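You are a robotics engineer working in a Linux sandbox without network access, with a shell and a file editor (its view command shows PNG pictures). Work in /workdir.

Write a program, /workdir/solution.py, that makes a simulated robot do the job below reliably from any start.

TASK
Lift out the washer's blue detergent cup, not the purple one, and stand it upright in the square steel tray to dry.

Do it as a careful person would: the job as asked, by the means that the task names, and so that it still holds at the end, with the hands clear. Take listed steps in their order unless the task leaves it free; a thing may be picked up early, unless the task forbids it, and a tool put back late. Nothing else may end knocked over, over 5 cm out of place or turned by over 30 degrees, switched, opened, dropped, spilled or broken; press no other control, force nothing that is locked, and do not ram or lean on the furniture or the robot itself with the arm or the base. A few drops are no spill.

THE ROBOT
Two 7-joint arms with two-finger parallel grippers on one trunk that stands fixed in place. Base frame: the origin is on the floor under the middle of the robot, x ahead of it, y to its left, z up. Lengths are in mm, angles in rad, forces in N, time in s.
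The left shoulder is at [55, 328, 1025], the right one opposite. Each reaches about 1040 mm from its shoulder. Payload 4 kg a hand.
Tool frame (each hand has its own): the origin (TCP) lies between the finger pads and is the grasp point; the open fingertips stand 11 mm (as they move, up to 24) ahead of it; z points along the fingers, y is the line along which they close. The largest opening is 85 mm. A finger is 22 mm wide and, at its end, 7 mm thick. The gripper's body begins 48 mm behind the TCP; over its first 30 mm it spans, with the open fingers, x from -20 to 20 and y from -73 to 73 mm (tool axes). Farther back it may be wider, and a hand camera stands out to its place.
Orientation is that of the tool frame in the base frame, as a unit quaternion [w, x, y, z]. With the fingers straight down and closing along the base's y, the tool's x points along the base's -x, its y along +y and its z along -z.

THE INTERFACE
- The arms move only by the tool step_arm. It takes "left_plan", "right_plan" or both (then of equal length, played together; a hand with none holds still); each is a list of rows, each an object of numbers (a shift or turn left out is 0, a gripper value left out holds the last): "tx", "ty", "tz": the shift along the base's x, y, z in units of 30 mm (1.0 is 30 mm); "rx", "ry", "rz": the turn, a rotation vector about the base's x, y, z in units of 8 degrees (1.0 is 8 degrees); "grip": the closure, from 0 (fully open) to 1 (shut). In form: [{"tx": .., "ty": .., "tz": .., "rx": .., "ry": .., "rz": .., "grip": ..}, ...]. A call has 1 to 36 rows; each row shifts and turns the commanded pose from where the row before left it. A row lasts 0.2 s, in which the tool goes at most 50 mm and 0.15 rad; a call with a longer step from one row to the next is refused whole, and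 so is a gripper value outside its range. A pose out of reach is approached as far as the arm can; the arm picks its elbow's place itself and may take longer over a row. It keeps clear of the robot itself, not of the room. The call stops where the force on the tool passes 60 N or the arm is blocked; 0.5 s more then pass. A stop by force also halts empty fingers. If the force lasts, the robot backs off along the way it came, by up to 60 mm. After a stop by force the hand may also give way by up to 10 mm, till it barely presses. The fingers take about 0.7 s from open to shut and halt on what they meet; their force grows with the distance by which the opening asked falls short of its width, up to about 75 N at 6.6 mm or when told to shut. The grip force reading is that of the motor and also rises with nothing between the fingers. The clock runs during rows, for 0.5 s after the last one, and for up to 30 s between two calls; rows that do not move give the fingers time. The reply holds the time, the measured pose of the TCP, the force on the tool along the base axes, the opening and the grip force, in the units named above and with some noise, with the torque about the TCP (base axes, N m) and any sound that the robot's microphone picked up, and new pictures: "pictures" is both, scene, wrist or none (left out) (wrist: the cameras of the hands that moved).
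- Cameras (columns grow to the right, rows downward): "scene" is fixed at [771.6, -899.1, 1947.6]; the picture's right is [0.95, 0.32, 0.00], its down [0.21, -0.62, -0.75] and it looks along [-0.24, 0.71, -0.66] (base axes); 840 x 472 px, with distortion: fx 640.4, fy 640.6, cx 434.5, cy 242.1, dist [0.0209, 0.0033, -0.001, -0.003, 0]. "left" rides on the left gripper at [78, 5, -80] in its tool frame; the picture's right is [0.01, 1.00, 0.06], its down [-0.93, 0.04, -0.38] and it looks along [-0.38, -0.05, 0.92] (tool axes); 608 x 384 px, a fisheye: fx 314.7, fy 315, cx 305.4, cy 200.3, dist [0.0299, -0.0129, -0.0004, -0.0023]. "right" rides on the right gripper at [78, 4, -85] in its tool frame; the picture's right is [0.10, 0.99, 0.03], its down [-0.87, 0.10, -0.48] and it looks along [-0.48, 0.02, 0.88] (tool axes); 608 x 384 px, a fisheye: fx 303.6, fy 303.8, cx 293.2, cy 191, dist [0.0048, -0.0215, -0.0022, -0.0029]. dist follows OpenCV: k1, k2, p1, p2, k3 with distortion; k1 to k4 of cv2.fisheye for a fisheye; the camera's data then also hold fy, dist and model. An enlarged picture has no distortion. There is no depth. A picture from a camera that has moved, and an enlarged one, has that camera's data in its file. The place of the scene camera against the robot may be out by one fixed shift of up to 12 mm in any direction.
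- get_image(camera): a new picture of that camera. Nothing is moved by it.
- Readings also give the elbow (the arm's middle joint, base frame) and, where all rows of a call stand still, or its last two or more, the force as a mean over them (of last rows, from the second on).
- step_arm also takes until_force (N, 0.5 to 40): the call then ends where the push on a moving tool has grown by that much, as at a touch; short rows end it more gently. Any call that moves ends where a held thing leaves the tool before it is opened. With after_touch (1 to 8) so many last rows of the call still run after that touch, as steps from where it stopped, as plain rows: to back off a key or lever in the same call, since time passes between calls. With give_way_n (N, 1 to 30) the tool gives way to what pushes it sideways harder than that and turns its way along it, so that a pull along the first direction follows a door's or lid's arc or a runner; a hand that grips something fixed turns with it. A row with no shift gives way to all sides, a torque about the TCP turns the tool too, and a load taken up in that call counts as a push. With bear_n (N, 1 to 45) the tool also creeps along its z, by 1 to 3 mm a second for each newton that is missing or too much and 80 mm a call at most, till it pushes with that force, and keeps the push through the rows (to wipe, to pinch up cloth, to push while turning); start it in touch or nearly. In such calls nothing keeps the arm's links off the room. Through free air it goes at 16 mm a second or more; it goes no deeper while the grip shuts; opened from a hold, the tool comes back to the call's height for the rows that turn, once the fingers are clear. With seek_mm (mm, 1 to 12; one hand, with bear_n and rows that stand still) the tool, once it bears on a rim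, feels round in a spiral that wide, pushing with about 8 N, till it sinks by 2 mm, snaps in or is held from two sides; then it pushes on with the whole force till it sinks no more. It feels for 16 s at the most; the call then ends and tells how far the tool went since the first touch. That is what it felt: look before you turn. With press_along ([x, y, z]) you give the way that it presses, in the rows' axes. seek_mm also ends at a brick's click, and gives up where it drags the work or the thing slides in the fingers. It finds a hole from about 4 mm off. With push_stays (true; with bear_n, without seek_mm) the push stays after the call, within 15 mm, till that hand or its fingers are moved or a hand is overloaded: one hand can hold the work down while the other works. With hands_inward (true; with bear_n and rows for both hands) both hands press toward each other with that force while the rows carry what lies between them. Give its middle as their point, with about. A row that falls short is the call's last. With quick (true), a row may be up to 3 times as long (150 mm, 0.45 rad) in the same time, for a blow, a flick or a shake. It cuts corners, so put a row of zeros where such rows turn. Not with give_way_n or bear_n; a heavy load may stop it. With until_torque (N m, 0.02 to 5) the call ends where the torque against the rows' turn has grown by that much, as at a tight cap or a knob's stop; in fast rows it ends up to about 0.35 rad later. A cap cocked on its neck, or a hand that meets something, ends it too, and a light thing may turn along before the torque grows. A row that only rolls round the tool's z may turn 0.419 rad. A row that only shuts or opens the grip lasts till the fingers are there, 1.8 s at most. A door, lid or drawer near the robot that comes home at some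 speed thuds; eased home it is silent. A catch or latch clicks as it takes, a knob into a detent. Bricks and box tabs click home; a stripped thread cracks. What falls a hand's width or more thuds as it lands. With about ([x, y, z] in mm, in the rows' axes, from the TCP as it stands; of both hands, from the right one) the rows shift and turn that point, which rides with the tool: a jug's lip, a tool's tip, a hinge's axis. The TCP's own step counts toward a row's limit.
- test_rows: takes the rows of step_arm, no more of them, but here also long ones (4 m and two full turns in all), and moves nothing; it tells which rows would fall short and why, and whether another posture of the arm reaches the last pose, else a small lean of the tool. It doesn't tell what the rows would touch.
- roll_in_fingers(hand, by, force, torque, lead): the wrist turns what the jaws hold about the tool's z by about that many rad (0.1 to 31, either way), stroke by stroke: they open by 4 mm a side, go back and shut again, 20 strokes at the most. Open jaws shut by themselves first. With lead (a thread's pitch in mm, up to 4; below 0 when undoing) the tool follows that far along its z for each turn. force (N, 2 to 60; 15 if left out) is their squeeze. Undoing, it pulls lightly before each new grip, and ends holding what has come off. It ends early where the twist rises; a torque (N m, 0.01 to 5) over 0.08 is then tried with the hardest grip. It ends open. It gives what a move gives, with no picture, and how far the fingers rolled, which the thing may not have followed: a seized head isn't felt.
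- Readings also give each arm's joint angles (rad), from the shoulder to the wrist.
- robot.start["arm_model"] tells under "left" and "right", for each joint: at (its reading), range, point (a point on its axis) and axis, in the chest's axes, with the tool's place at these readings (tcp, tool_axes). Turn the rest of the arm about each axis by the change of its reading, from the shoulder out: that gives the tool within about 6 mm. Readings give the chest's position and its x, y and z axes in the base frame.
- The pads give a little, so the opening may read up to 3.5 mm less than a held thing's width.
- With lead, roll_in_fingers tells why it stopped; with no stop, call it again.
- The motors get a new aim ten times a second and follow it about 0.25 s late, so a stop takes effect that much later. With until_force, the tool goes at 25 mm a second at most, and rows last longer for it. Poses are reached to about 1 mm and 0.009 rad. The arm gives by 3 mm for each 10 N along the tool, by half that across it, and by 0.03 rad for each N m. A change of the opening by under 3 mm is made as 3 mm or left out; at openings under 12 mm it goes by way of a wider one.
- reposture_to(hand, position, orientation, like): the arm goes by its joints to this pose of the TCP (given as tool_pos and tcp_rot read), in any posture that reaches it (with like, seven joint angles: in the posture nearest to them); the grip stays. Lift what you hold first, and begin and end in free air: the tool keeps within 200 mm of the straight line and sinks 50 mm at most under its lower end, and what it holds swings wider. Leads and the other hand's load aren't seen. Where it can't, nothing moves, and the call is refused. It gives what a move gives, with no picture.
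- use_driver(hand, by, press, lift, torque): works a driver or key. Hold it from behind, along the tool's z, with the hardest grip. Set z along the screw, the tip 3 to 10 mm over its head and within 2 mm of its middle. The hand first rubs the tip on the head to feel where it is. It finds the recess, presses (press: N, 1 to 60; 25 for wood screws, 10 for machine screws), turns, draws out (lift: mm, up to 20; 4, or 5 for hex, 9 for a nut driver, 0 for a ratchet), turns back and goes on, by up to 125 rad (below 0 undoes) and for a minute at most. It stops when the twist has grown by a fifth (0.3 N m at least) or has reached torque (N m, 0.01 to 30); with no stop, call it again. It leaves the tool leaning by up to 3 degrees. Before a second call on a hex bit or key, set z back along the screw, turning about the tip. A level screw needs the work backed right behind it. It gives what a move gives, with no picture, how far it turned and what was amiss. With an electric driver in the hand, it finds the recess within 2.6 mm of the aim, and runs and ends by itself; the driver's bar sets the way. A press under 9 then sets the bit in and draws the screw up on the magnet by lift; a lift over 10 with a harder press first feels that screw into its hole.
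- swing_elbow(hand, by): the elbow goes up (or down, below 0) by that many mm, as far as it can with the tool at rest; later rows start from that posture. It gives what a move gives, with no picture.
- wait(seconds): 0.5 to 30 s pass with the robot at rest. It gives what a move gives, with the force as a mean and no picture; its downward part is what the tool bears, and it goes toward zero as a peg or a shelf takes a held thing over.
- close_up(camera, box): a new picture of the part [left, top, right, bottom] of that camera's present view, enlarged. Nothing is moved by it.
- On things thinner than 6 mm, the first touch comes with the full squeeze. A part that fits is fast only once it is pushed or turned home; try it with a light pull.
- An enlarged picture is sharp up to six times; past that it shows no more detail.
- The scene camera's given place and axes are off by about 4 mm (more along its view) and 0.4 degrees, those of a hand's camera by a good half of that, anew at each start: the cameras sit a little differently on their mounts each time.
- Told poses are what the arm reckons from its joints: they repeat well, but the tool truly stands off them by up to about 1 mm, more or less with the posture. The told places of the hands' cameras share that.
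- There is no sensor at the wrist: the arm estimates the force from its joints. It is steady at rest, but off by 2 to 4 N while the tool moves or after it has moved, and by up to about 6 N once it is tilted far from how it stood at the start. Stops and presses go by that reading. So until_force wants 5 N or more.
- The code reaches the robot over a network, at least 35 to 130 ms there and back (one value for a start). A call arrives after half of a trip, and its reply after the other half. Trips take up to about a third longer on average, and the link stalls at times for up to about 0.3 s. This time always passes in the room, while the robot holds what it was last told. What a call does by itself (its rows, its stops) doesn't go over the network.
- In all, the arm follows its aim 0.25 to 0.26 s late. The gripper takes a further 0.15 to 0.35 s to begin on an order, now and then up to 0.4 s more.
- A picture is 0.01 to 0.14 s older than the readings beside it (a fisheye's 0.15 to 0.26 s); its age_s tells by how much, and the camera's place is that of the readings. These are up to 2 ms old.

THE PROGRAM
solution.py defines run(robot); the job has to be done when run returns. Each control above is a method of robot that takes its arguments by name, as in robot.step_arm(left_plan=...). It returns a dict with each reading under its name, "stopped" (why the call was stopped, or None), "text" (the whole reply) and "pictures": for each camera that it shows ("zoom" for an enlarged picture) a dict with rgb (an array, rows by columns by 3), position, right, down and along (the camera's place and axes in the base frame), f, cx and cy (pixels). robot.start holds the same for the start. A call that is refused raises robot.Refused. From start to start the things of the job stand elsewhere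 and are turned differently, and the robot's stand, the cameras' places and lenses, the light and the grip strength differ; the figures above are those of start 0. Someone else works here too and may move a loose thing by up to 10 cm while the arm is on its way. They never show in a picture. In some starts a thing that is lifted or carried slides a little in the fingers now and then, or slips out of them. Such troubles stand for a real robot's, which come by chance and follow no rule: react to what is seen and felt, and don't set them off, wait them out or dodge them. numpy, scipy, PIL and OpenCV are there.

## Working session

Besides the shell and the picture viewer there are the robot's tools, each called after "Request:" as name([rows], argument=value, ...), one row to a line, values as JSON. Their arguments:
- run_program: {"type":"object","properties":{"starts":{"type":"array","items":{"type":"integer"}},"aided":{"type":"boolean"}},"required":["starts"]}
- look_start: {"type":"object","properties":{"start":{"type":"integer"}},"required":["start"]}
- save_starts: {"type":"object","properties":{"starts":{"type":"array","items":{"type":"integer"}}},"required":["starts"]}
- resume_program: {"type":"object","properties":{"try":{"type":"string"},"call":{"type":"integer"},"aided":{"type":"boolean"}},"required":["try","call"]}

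Start 0 reads:
t: 0.0
left_tool_pos: [374.1, 335.4, 1129.4]
left_tcp_rot: [0.001, 0.0, 1.0, 0.0]
left_wrist_force: [0.0, 0.0, 0.0]
left_wrist_torque: [0.0, 0.0, 0.0]
left_finger_gap: 85.3
left_gripper_force: 0.1
left_joint angles: [-1.909, -0.374, -1.342, 1.567, -0.365, 1.655, -2.59]
left_elbow: [102.6, 175.9, 1414.0]
right_tool_pos: [373.8, -335.5, 1129.2]
right_tcp_rot: [0.0, 0.0, 1.0, 0.0]
right_wrist_force: [0.0, 0.0, 0.0]
right_wrist_torque: [0.0, 0.0, 0.0]
right_finger_gap: 85.3
right_gripper_force: 0.1
right_joint angles: [1.517, 0.241, 1.895, 1.621, -0.229, 1.597, -2.761]
right_elbow: [79.0, -225.0, 1432.0]
chest position: [0.0, 0.2, 1024.8]
chest axes: [[1.0, 0.0, 0.0], [0.0, 1.0, 0.0], [0.0, 0.0, 1.0]]
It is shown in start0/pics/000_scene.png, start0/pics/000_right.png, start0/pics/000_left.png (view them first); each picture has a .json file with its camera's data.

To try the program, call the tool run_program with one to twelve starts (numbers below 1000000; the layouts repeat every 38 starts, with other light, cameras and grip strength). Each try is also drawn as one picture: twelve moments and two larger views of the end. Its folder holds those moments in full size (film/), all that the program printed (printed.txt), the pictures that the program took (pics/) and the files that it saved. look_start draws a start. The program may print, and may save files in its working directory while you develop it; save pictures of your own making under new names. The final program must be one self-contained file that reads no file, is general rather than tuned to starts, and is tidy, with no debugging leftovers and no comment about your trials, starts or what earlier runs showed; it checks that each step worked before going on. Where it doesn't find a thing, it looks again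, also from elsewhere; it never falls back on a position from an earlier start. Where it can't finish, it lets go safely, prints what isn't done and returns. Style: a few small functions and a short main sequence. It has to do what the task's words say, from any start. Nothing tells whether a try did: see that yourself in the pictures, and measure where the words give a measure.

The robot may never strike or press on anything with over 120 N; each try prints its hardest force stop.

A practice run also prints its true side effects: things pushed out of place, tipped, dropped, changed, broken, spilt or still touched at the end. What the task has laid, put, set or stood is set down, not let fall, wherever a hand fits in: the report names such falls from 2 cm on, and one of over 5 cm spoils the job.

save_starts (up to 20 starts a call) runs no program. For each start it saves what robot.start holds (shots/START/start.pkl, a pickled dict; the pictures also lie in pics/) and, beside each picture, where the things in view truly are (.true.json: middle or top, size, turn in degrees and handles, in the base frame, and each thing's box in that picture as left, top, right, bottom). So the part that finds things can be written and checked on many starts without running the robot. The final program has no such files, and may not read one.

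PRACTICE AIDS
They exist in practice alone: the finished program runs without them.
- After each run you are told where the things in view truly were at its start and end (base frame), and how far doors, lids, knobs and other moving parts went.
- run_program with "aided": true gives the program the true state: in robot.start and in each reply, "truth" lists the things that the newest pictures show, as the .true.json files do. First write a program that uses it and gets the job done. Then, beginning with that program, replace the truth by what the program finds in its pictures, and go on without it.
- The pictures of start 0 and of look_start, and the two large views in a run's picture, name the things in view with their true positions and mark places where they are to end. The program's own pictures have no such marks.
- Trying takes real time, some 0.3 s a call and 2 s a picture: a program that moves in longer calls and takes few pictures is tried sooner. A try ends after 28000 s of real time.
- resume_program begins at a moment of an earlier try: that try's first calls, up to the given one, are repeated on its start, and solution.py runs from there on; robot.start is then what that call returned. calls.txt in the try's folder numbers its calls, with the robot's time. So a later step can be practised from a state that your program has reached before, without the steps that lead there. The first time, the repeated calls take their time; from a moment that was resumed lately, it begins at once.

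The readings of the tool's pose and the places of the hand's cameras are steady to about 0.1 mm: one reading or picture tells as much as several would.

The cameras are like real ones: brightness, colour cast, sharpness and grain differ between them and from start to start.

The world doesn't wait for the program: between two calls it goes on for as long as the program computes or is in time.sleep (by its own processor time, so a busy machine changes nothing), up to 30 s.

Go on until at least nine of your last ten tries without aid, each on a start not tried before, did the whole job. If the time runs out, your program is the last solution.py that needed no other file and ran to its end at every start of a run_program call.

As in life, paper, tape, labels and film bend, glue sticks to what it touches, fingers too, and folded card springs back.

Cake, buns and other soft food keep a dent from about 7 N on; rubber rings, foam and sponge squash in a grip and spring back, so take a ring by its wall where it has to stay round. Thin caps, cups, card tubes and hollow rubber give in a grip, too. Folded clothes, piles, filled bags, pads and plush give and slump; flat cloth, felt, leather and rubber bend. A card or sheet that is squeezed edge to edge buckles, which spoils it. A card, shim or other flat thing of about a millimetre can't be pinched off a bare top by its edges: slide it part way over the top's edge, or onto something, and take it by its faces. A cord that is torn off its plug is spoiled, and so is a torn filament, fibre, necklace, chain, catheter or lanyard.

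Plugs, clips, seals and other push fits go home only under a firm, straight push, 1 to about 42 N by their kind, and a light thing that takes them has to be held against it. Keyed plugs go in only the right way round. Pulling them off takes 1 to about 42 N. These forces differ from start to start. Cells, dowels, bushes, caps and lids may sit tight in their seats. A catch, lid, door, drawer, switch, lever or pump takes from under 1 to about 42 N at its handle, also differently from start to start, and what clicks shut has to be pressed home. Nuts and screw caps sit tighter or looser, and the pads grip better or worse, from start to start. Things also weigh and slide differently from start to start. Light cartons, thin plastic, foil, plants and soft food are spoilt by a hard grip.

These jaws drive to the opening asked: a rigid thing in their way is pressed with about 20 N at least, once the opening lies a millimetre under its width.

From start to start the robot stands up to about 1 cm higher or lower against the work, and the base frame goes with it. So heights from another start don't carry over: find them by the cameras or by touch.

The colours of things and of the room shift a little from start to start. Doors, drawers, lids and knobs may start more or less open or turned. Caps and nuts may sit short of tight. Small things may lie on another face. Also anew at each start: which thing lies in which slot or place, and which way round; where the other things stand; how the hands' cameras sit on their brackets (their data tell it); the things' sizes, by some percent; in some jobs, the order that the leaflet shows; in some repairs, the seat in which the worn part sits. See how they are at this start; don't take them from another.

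```bash
cd /workdir; ls -laR . | head -50; cat start0/pics/*.json; nproc; free -g; python3 -c "import cv2, numpy, scipy; print(cv2.__version__, numpy.__version__, scipy.__version__)"
```

```text
.:
total 16
drwxr-xr-x  4 agent agent 4096 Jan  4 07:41 .
drwxr-xr-x 22 root  root  4096 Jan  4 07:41 ..
drwxr-xr-x  2 agent agent 4096 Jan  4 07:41 pics
drwxr-xr-x  3 agent agent 4096 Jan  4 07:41 start0

./pics:
total 8
drwxr-xr-x 2 agent agent 4096 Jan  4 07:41 .
drwxr-xr-x 4 agent agent 4096 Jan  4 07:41 ..

./start0:
total 12
drwxr-xr-x 3 agent agent 4096 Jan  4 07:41 .
drwxr-xr-x 4 agent agent 4096 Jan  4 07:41 ..
drwxr-xr-x 2 agent agent 4096 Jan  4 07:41 pics

./start0/pics:
total 1064
drwxr-xr-x 2 agent agent   4096 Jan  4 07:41 .
drwxr-xr-x 3 agent agent   4096 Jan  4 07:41 ..
-rw-r--r-- 1 agent agent    275 Jan  1  1970 000_left.json
-rw-r--r-- 1 agent agent 289973 Jan  1  1970 000_left.png
-rw-r--r-- 1 agent agent    276 Jan  1  1970 000_right.json
-rw-r--r-- 1 agent agent 279263 Jan  1  1970 000_right.png
-rw-r--r-- 1 agent agent    273 Jan  1  1970 000_scene.json
-rw-r--r-- 1 agent agent 493362 Jan  1  1970 000_scene.png
{"position": [295.7, 340.3, 1209.9], "right": [-0.0127, 0.9982, -0.0588], "down": [0.9244, 0.0341, 0.3799], "along": [0.3813, -0.0495, -0.9232], "f": 314.7, "cx": 305.4, "cy": 200.3, "fy": 315.0, "dist": [0.0299, -0.0129, -0.0004, -0.0023], "model": "fisheye", "age_s": 0.16}{"position": [296.6, -330.4, 1214.6], "right": [-0.0973, 0.9947, -0.0322], "down": [0.8699, 0.1007, 0.4828], "along": [0.4835, 0.0189, -0.8751], "f": 303.6, "cx": 293.2, "cy": 191.0, "fy": 303.8, "dist": [0.0048, -0.0215, -0.0022, -0.0029], "model": "fisheye", "age_s": 0.227}{"position": [771.6, -899.1, 1947.6], "right": [0.9462, 0.3237, 0.0], "down": [0.2123, -0.6205, -0.7549],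 "along": [-0.2443, 0.7143, -0.6558], "f": 640.4, "cx": 434.5, "cy": 242.1, "fy": 640.6, "dist": [0.0209, 0.0033, -0.001, -0.003, 0], "model": "radial", "age_s": 0.026}2
               total        used        free      shared  buff/cache   available
Mem:               3           0           3           0           0           3
Swap:              0           0           0
4.12.0 2.3.5 1.16.1
```

View /workdir/start0/pics/000_scene.png

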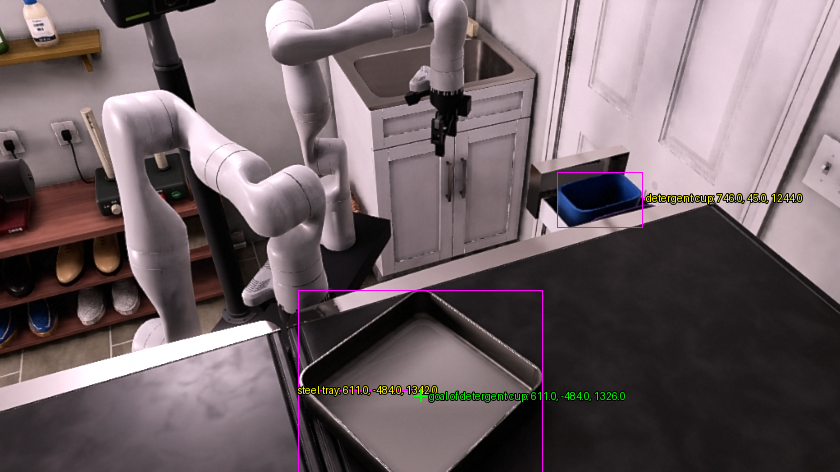

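View /workdir/start0/pics/000_right.png

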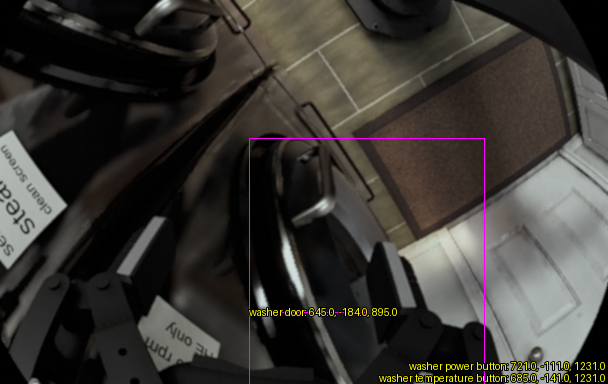

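View /workdir/start0/pics/000_left.png

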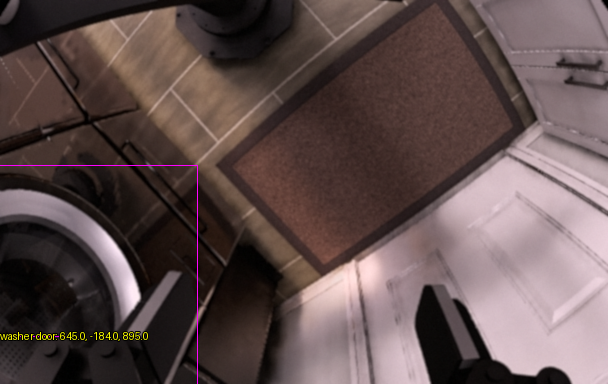

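Request:
save_starts(starts=[0,1,2,3,4,5,6,7,8,9,10,11,12,13,14,15,16,17,18,19])

```text
shots/0: start.pkl, pics/000_scene.true.json, pics/000_right.true.json, pics/000_left.true.json
shots/1: start.pkl, pics/000_scene.true.json, pics/000_right.true.json, pics/000_left.true.json
shots/2: start.pkl, pics/000_scene.true.json, pics/000_right.true.json, pics/000_left.true.json
shots/3: start.pkl, pics/000_scene.true.json, pics/000_right.true.json, pics/000_left.true.json
shots/4: start.pkl, pics/000_scene.true.json, pics/000_right.true.json, pics/000_left.true.json
shots/5: start.pkl, pics/000_scene.true.json, pics/000_right.true.json, pics/000_left.true.json
shots/6: start.pkl, pics/000_scene.true.json, pics/000_right.true.json, pics/000_left.true.json
shots/7: start.pkl, pics/000_scene.true.json, pics/000_right.true.json, pics/000_left.true.json
shots/8: start.pkl, pics/000_scene.true.json, pics/000_right.true.json, pics/000_left.true.json
shots/9: start.pkl, pics/000_scene.true.json, pics/000_right.true.json, pics/000_left.true.json
shots/10: start.pkl, pics/000_scene.true.json, pics/000_right.true.json, pics/000_left.true.json
shots/11: start.pkl, pics/000_scene.true.json, pics/000_right.true.json, pics/000_left.true.json
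shots/12: start.pkl, pics/000_scene.true.json, pics/000_right.true.json, pics/000_left.true.json
shots/13: start.pkl, pics/000_scene.true.json, pics/000_right.true.json, pics/000_left.true.json
shots/14: start.pkl, pics/000_scene.true.json, pics/000_right.true.json, pics/000_left.true.json
shots/15: start.pkl, pics/000_scene.true.json, pics/000_right.true.json, pics/000_left.true.json
shots/16: start.pkl, pics/000_scene.true.json, pics/000_right.true.json, pics/000_left.true.json
shots/17: start.pkl, pics/000_scene.true.json, pics/000_right.true.json, pics/000_left.true.json
shots/18: start.pkl, pics/000_scene.true.json, pics/000_right.true.json, pics/000_left.true.json
shots/19: start.pkl, pics/000_scene.true.json, pics/000_right.true.json, pics/000_left.true.json
```

```bash
cd /workdir; ls -R shots | head -40; cat shots/0/pics/*.true.json
```

```text
shots:
0
1
10
11
12
13
14
15
16
17
18
19
2
3
4
5
6
7
8
9

shots/0:
pics
start.pkl

shots/0/pics:
000_left.json
000_left.png
000_left.true.json
000_right.json
000_right.png
000_right.true.json
000_scene.json
000_scene.png
000_scene.true.json

shots/1:
pics
start.pkl
{"time_s": 0.0, "things": [{"name": "detergent cup", "centre": [746.0, 45.0, 1244.0], "size": [134.0, 84.0, 66.0], "yaw": -139.0, "tilt": 0, "foot_top_z": [1211.0, 1277.0]}, {"name": "steel tray", "centre": [611.0, -484.0, 1342.0], "size": [200.0, 200.0, 45.0], "yaw": -116.0, "tilt": 0, "foot_top_z": [1319.0, 1364.0]}, {"name": "washer temperature button", "centre": [685.0, -141.0, 1231.0], "handles": [[684.0, -140.0, 1231.0]], "moves": "slides", "axis": [0.66, -0.75, 0.0], "now": -0.0, "shut_open": [0.0, 2.0]}, {"name": "washer door", "centre": [645.0, -184.0, 895.0], "handles": [[415.0, -296.0, 940.0]], "moves": "turns", "axis": [0.0, 0.0, -1.0], "pivot": [850.0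, 20.0, 895.0], "now": 0.0, "shut_open": [0.0, 105.0], "box": [-55, 165, 197, 506]}, {"name": "washer power button", "centre": [721.0, -111.0, 1231.0], "handles": [[720.0, -109.0, 1231.0]], "moves": "slides", "axis": [0.66, -0.75, 0.0], "now": -0.0, "shut_open": [0.0, 2.0]}]}{"time_s": 0.0, "things": [{"name": "detergent cup", "centre": [746.0, 45.0, 1244.0], "size": [134.0, 84.0, 66.0], "yaw": -139.0, "tilt": 0, "foot_top_z": [1211.0, 1277.0]}, {"name": "steel tray", "centre": [611.0, -484.0, 1342.0], "size": [200.0, 200.0, 45.0], "yaw": -116.0, "tilt": 0, "foot_top_z": [1319.0, 1364.0]}, {"name": "washer temperature button", "centre": [685.0, -141.0, 1231.0], "handles": [[684.0, -140.0, 1231.0]], "moves": "slides", "axis": [0.66, -0.75, 0.0], "now": -0.0, "shut_open": [0.0, 2.0], "box": [413, 498, 424, 505]}, {"name": "washer door", "centre": [645.0, -184.0, 895.0], "handles": [[415.0, -296.0, 940.0]], "moves": "turns", "axis": [0.0, 0.0, -1.0], "pivot": [850.0, 20.0, 895.0], "now": 0.0, "shut_open": [0.0, 105.0], "box": [249, 138, 484, 481]}, {"name": "washer power button", "centre": [721.0, -111.0, 1231.0], "handles": [[720.0, -109.0, 1231.0]], "moves": "slides", "axis": [0.66, -0.75, 0.0], "now": -0.0, "shut_open": [0.0, 2.0], "box": [420, 497, 431, 503]}]}{"time_s": 0.0, "things": [{"name": "detergent cup", "centre": [746.0, 45.0, 1244.0], "size": [134.0, 84.0, 66.0], "yaw": -139.0, "tilt": 0, "foot_top_z": [1211.0, 1277.0], "box": [557, 172, 642, 227]}, {"name": "steel tray", "centre": [611.0, -484.0, 1342.0], "size": [200.0, 200.0, 45.0], "yaw": -116.0, "tilt": 0, "foot_top_z": [1319.0, 1364.0], "box": [298, 290, 542, 486]}, {"name": "washer temperature button", "centre": [685.0, -141.0, 1231.0], "handles": [[684.0, -140.0, 1231.0]], "moves": "slides", "axis": [0.66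, -0.75, 0.0], "now": -0.0, "shut_open": [0.0, 2.0]}, {"name": "washer door", "centre": [645.0, -184.0, 895.0], "handles": [[415.0, -296.0, 940.0]], "moves": "turns", "axis": [0.0, 0.0, -1.0], "pivot": [850.0, 20.0, 895.0], "now": 0.0, "shut_open": [0.0, 105.0]}, {"name": "washer power button", "centre": [721.0, -111.0, 1231.0], "handles": [[720.0, -109.0, 1231.0]], "moves": "slides", "axis": [0.66, -0.75, 0.0], "now": -0.0, "shut_open": [0.0, 2.0]}]}
```

Request:
save_starts(starts=[20,21,22,23,24,25,26,27,28,29,30,31,32,33,34,35,36,37])

```text
shots/20: start.pkl, pics/000_scene.true.json, pics/000_right.true.json, pics/000_left.true.json
shots/21: start.pkl, pics/000_scene.true.json, pics/000_right.true.json, pics/000_left.true.json
shots/22: start.pkl, pics/000_scene.true.json, pics/000_right.true.json, pics/000_left.true.json
shots/23: start.pkl, pics/000_scene.true.json, pics/000_right.true.json, pics/000_left.true.json
shots/24: start.pkl, pics/000_scene.true.json, pics/000_right.true.json, pics/000_left.true.json
shots/25: start.pkl, pics/000_scene.true.json, pics/000_right.true.json, pics/000_left.true.json
shots/26: start.pkl, pics/000_scene.true.json, pics/000_right.true.json, pics/000_left.true.json
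shots/27: start.pkl, pics/000_scene.true.json, pics/000_right.true.json, pics/000_left.true.json
shots/28: start.pkl, pics/000_scene.true.json, pics/000_right.true.json, pics/000_left.true.json
shots/29: start.pkl, pics/000_scene.true.json, pics/000_right.true.json, pics/000_left.true.json
shots/30: start.pkl, pics/000_scene.true.json, pics/000_right.true.json, pics/000_left.true.json
shots/31: start.pkl, pics/000_scene.true.json, pics/000_right.true.json, pics/000_left.true.json
shots/32: start.pkl, pics/000_scene.true.json, pics/000_right.true.json, pics/000_left.true.json
shots/33: start.pkl, pics/000_scene.true.json, pics/000_right.true.json, pics/000_left.true.json
shots/34: start.pkl, pics/000_scene.true.json, pics/000_right.true.json, pics/000_left.true.json
shots/35: start.pkl, pics/000_scene.true.json, pics/000_right.true.json, pics/000_left.true.json
shots/36: start.pkl, pics/000_scene.true.json, pics/000_right.true.json, pics/000_left.true.json
shots/37: start.pkl, pics/000_scene.true.json, pics/000_right.true.json, pics/000_left.true.json
```

```bash
cd /workdir; cat > tab.py <<'E'
import json,pickle,glob,numpy as np,cv2,sys
ss=sorted(int(p.split('/')[1]) for p in glob.glob('shots/*'))
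for s in ss:
    t=json.load(open(f'shots/{s}/pics/000_scene.true.json'))['things']
    d=pickle.load(open(f'shots/{s}/start.pkl','rb'))
    o=f'{s} '
    for x in t:
        if 'size' in x: o+=f"| {x['name'][-5:]} {x['centre']} {x['size']} {x['yaw']} {x.get('box')}"
    c=d['pictures']['scene']
    print(o.replace('.0',''), np.round(c['position']))
E
python3 tab.py; python3 -c "
import pickle
d=pickle.load(open('shots/0/start.pkl','rb'))
for k,v in d.items():
    if k!='pictures': print(k,v)
for k,v in d['pictures'].items():
    print(k,{a:(b if a!='rgb' else b.shape) for a,b in v.items()})
"
```

```text
0 | t cup [746, 45, 1244] [134, 84, 66] -139 [557, 172, 642, 227]|  tray [611, -484, 1342] [200, 200, 45] -116 [298, 290, 542, 486] [ 772. -899. 1948.]
1 | t cup [783, 163, 1248] [134, 84, 66] -135 [501, 252, 588, 341]|  tray [853, -188, 1345] [200, 200, 45] 24 [233, 223, 401, 386] [1268.  -12. 2058.]
2 | t cup [757, 189, 1240] [134, 84, 66] -128 [559, 307, 657, 403]|  tray [772, -372, 1338] [200, 200, 45] 154 [132, 221, 324, 394] [1176.  -62. 2180.]
3 | t cup [721, 31, 1239] [134, 84, 66] -142 [478, 164, 548, 214]|  tray [773, -350, 1336] [200, 200, 45] 161 [302, 239, 460, 397] [1034. -506. 2150.]
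4 | t cup [744, 126, 1240] [134, 84, 66] -137 [465, 146, 543, 195]|  tray [907, -323, 1337] [200, 200, 45] -27 [348, 260, 565, 454] [1142. -722. 1975.]
5 | t cup [776, 225, 1238] [134, 84, 66] -126 [367, 144, 405, 189]|  tray [838, -325, 1336] [200, 200, 45] 59 [535, 192, 675, 290] [ -33. -770. 2167.]
6 | t cup [713, 121, 1238] [134, 84, 66] -135 [545, 302, 640, 396]|  tray [870, -396, 1335] [200, 200, 45] -54 [123, 261, 302, 419] [1426.    2. 1996.]
7 | t cup [748, 121, 1246] [134, 84, 66] -134 [466, 256, 555, 346]|  tray [794, -139, 1343] [200, 200, 45] 40 [239, 221, 429, 407] [1084.    3. 2127.]
8 | t cup [734, 184, 1244] [134, 84, 66] -134 [384, 327, 454, 414]|  tray [789, -277, 1342] [200, 200, 45] -20 [287, 126, 395, 208] [ 798.  538. 2122.]
9 | t cup [748, 175, 1251] [134, 84, 66] -129 [510, 281, 611, 371]|  tray [712, -277, 1348] [200, 200, 45] 130 [130, 225, 338, 417] [1145. -130. 2122.]
10 | t cup [814, 186, 1238] [134, 84, 66] -136 [544, 332, 654, 447]|  tray [876, -356, 1335] [200, 200, 45] -23 [92, 211, 297, 360] [1474.  132. 1931.]
11 | t cup [665, -398, 1240] [134, 84, 66] -177 [428, 227, 491, 281]|  tray [613, -649, 1338] [200, 200, 45] -57 [466, 246, 590, 349]| r cup [670, -500, 1240] [134, 84, 66] -177 [461, 255, 486, 278] [ -104. -1218.  2178.]
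12 | t cup [753, 214, 1232] [134, 84, 66] -129 [439, 171, 525, 247]|  tray [872, -33, 1330] [200, 200, 45] 134 [426, 231, 635, 411] [ 881. -540. 2037.]
13 | t cup [788, 94, 1247] [134, 84, 66] -140 [516, 212, 598, 295]|  tray [875, -311, 1345] [200, 200, 45] 167 [229, 226, 388, 372] [1215. -142. 2183.]
14 | t cup [821, 88, 1242] [134, 84, 66] -141 [369, 183, 445, 259]|  tray [861, -337, 1339] [200, 200, 45] 40 [392, 294, 611, 488] [ 678. -758. 2034.]
15 | t cup [751, 121, 1252] [134, 84, 66] -132 [347, 315, 415, 398]|  tray [853, -278, 1349] [200, 200, 45] 167 [236, 154, 340, 230] [ 846.  584. 2071.]
16 | t cup [796, 86, 1247] [134, 84, 66] -146 [376, 195, 453, 246]|  tray [930, -358, 1345] [200, 200, 45] -104 [342, 285, 550, 459] [1003. -924. 1915.]
17 | t cup [754, 90, 1234] [134, 84, 66] -140 [462, 175, 549, 243]|  tray [738, -299, 1331] [200, 200, 45] -98 [311, 278, 526, 485] [ 848. -680. 2046.]
18 | t cup [777, 139, 1238] [134, 84, 66] -136 [463, 322, 552, 431]|  tray [835, -208, 1335] [200, 200, 45] -12 [158, 216, 356, 383] [1250.  188. 2034.]
19 | t cup [543, 118, 1240] [134, 84, 66] -94 [488, 200, 574, 268]|  tray [775, -126, 1337] [200, 200, 45] -122 [389, 286, 567, 447]| r cup [645, 111, 1240] [134, 84, 66] -94 [518, 238, 597, 271] [1164. -393. 2016.]
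20 | t cup [805, 131, 1241] [134, 84, 66] -140 [569, 249, 669, 330]|  tray [786, -384, 1339] [200, 200, 45] -44 [152, 244, 365, 431] [1277. -297. 2059.]
21 | t cup [770, 108, 1234] [134, 84, 66] -138 [480, 326, 565, 430]|  tray [782, -334, 1331] [200, 200, 45] -111 [153, 196, 332, 339] [1295.  142. 2031.]
22 | t cup [475, 286, 1249] [134, 84, 66] -89 [540, 168, 618, 225]|  tray [779, -117, 1346] [200, 200, 45] 11 [319, 284, 500, 465]| r cup [577, 288, 1249] [134, 84, 66] -89 [562, 206, 636, 236] [1128. -158. 2131.]
23 | t cup [470, 584, 1237] [134, 84, 66] -91 [456, 149, 507, 192]|  tray [773, 484, 1335] [200, 200, 45] -24 [520, 159, 659, 246]| r cup [572, 583, 1237] [134, 84, 66] -91 [492, 161, 525, 188] [1080. -519. 1986.]
24 | t cup [579, -8, 1247] [134, 84, 66] -92 [349, 179, 437, 259]|  tray [846, -70, 1344] [200, 200, 45] 103 [144, 211, 341, 380] [1125.  354. 2127.]
25 | t cup [749, 46, 1252] [134, 84, 66] -142 [486, 270, 580, 364]|  tray [737, -267, 1349] [200, 200, 45] -54 [214, 227, 413, 417] [1110. -158. 2124.]
26 | t cup [732, 164, 1235] [134, 84, 66] -130 [456, 131, 534, 202]|  tray [849, -254, 1333] [200, 200, 45] -82 [420, 289, 586, 459] [ 858. -615. 2168.]
27 | t cup [721, 171, 1246] [134, 84, 66] -135 [492, 234, 580, 317]|  tray [791, -70, 1344] [200, 200, 45] 124 [292, 229, 485, 417] [1101.  -38. 2084.]
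28 | t cup [432, 703, 1234] [134, 84, 66] -85 [523, 167, 586, 218]|  tray [855, 533, 1331] [200, 200, 45] 30 [540, 263, 699, 406]| r cup [537, 694, 1234] [134, 84, 66] -87 [545, 195, 603, 223] [1306.  -56. 2221.]
29 | t cup [765, 260, 1235] [134, 84, 66] -128 [435, 317, 524, 431]|  tray [865, -32, 1333] [200, 200, 45] -134 [171, 214, 340, 378] [1141.  361. 2008.]
30 | t cup [738, 118, 1247] [134, 84, 66] -136 [449, 333, 546, 439]|  tray [598, -270, 1344] [200, 200, 45] -111 [179, 190, 350, 307] [1268.   99. 1912.]
31 | t cup [680, 221, 1234] [134, 84, 66] -128 [472, 124, 543, 183]|  tray [791, -311, 1331] [200, 200, 45] -112 [367, 287, 572, 475]| r cup [760, 158, 1234] [134, 84, 66] -128 [499, 154, 564, 186] [ 879. -650. 2084.]
32 | t cup [721, 163, 1245] [134, 84, 66] -131 [421, 315, 494, 416]|  tray [901, -130, 1343] [200, 200, 45] 22 [203, 152, 372, 293] [ 907.  533. 2081.]
33 | t cup [771, 223, 1242] [134, 84, 66] -129 [564, 324, 661, 430]|  tray [911, -253, 1340] [200, 200, 45] -30 [160, 231, 356, 410] [1289.  177. 2118.]
34 | t cup [650, -450, 1251] [134, 84, 66] -180 [410, 217, 485, 293]|  tray [606, -713, 1348] [200, 200, 45] -102 [234, 239, 401, 404]| r cup [651, -552, 1251] [134, 84, 66] -180 [381, 251, 448, 317] [ 964. -857. 2214.]
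35 | t cup [643, -484, 1244] [134, 84, 66] 178 [443, 206, 505, 268]|  tray [545, -828, 1342] [200, 200, 45] 139 [276, 254, 390, 371]| r cup [640, -586, 1244] [134, 84, 66] 178 [421, 236, 478, 287] [ 868. -965. 2298.]
36 | t cup [742, 138, 1241] [134, 84, 66] -138 [337, 302, 412, 384]|  tray [838, -172, 1339] [200, 200, 45] 76 [239, 166, 352, 243] [ 820.  639. 1992.]
37 | t cup [759, 245, 1251] [134, 84, 66] -129 [495, 233, 582, 291]|  tray [900, -134, 1348] [200, 200, 45] 84 [212, 254, 392, 400] [1446. -122. 1868.]
stopped None
text t: 0.0
left_tool_pos: [374.1, 335.4, 1129.4]
left_tcp_rot: [0.001, 0.0, 1.0, 0.0]
left_wrist_force: [0.0, 0.0, 0.0]
left_wrist_torque: [0.0, 0.0, 0.0]
left_finger_gap: 85.3
left_gripper_force: 0.1
left_joint angles: [-1.909, -0.374, -1.342, 1.567, -0.365, 1.655, -2.59]
left_elbow: [102.6, 175.9, 1414.0]
right_tool_pos: [373.8, -335.5, 1129.2]
right_tcp_rot: [0.0, 0.0, 1.0, 0.0]
right_wrist_force: [0.0, 0.0, 0.0]
right_wrist_torque: [0.0, 0.0, 0.0]
right_finger_gap: 85.3
right_gripper_force: 0.1
right_joint angles: [1.517, 0.241, 1.895, 1.621, -0.229, 1.597, -2.761]
right_elbow: [79.0, -225.0, 1432.0]
chest position: [0.0, 0.2, 1024.8]
chest axes: [[1.0, 0.0, 0.0], [0.0, 1.0, 0.0], [0.0, 0.0, 1.0]]
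t 0.0
left_tool_pos [374.1, 335.4, 1129.4]
left_tcp_rot [0.001, 0.0, 1.0, 0.0]
left_wrist_force [0.0, 0.0, 0.0]
left_wrist_torque [0.0, 0.0, 0.0]
left_finger_gap 85.3
left_gripper_force 0.1
left_joint angles [-1.909, -0.374, -1.342, 1.567, -0.365, 1.655, -2.59]
left_elbow [102.6, 175.9, 1414.0]
right_tool_pos [373.8, -335.5, 1129.2]
right_tcp_rot [0.0, 0.0, 1.0, 0.0]
right_wrist_force [0.0, 0.0, 0.0]
right_wrist_torque [0.0, 0.0, 0.0]
right_finger_gap 85.3
right_gripper_force 0.1
right_joint angles [1.517, 0.241, 1.895, 1.621, -0.229, 1.597, -2.761]
right_elbow [79.0, -225.0, 1432.0]
chest position [0.0, 0.2, 1024.8]
chest axes [[1.0, 0.0, 0.0], [0.0, 1.0, 0.0], [0.0, 0.0, 1.0]]
arm_model {'left': {'at': [-1.90869, -0.37298, -1.34129, 1.56783, -0.3646, 1.65475, -2.59059], 'range': [[-3.05433, 3.05433], [-2.19911, 2.19911], [-3.05433, 3.05433], [0.03491, 2.53073], [-3.05433, 3.05433], [-2.04204, 2.04204], [-3.05433, 3.05433]], 'point': [[60.0, 330.0, -128.4], [54.9, 328.2, 0.0], [74.3, 253.8, 195.9], [103.0, 176.5, 389.6], [283.2, 280.2, 405.2], [373.3, 335.4, 414.2], [373.6, 335.3, 246.8]], 'axis': [[0.0, 0.0, -1.0], [-0.9434, -0.3316, 0.0], [0.1208, -0.3438, 0.9312], [-0.5153, 0.7801, 0.3549], [0.8488, 0.5217, 0.0857], [-0.5236, 0.852, -0.0005], [0.0017, 0.0005, -1.0]], 'slides': [False, False, False, False, False, False, False], 'tcp': [373.9, 335.4, 104.7], 'tool_axes': [[-1.0, 0.0, -0.0017], [0.0, 1.0, 0.0005], [0.0017, 0.0005, -1.0]]}, 'right': {'at': [1.51721, 0.24016, 1.89613, 1.62211, -0.22829, 1.59645, -2.76041], 'range': [[-3.05433, 3.05433], [-2.19911, 2.19911], [-3.05433, 3.05433], [0.03491, 2.53073], [-3.05433, 3.05433], [-2.04204, 2.04204], [-3.05433, 3.05433]], 'point': [[60.0, -330.0, -128.4], [65.4, -330.3, 0.0], [74.4, -280.7, 204.3], [79.5, -224.9, 407.2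], [275.2, -296.8, 411.3], [373.5, -336.1, 414.0], [373.7, -335.8, 246.6]], 'axis': [[0.0, 0.0, 1.0], [-0.9986, 0.0536, 0.0], [-0.0128, -0.2376, -0.9713], [0.3684, 0.9019, -0.2254], [-0.9277, 0.3724, -0.0262], [0.3725, 0.928, 0.0008], [-0.0008, -0.0006, 1.0]], 'slides': [False, False, False, False, False, False, False], 'tcp': [373.8, -335.7, 104.5], 'tool_axes': [[-1.0, 0.0005, -0.0008], [0.0005, 1.0, 0.0006], [0.0008, 0.0006, -1.0]]}}
scene {'position': array([ 771.6, -899.1, 1947.6]), 'right': array([0.9462, 0.3237, 0.    ]), 'down': array([ 0.2123, -0.6205, -0.7549]), 'along': array([-0.2443,  0.7143, -0.6558]), 'f': 640.4, 'cx': 434.5, 'cy': 242.1, 'fy': 640.6, 'dist': array([ 0.0209,  0.0033, -0.001 , -0.003 ,  0.    ]), 'model': 'radial', 'age_s': 0.026, 'rgb': (472, 840, 3)}
right {'position': array([ 296.6, -330.4, 1214.6]), 'right': array([-0.0973,  0.9947, -0.0322]), 'down': array([0.8699, 0.1007, 0.4828]), 'along': array([ 0.4835,  0.0189, -0.8751]), 'f': 303.6, 'cx': 293.2, 'cy': 191.0, 'fy': 303.8, 'dist': array([ 0.0048, -0.0215, -0.0022, -0.0029]), 'model': 'fisheye', 'age_s': 0.227, 'rgb': (384, 608, 3)}
left {'position': array([ 295.7,  340.3, 1209.9]), 'right': array([-0.0127,  0.9982, -0.0588]), 'down': array([0.9244, 0.0341, 0.3799]), 'along': array([ 0.3813, -0.0495, -0.9232]), 'f': 314.7, 'cx': 305.4, 'cy': 200.3, 'fy': 315.0, 'dist': array([ 0.0299, -0.0129, -0.0004, -0.0023]), 'model': 'fisheye', 'age_s': 0.16, 'rgb': (384, 608, 3)}
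```

```bash
cd /workdir; mkdir -p v; cat > mont.py <<'E'
import cv2,numpy as np,sys
def mont(ims,cols,labels=None,scale=1.0):
    h=max(i.shape[0] for i in ims); w=max(i.shape[1] for i in ims)
    rows=(len(ims)+cols-1)//cols
    M=np.zeros((rows*h,cols*w,3),np.uint8)
    for k,i in enumerate(ims):
        i=i.copy()
        if labels: cv2.putText(i,str(labels[k]),(5,25),0,0.8,(0,255,0),2)
        M[k//cols*h:k//cols*h+i.shape[0],k%cols*w:k%cols*w+i.shape[1]]=i
    if scale!=1: M=cv2.resize(M,None,fx=scale,fy=scale,interpolation=cv2.INTER_AREA)
    return M
if __name__=='__main__':
    for j in range(0,38,10):
        ss=list(range(j,min(38,j+10)))
        cv2.imwrite(f'v/m{j}.png',mont([cv2.imread(f'shots/{s}/pics/000_scene.png') for s in ss],3,ss,0.75))
E
python3 mont.py
```

```text
(no output)
```

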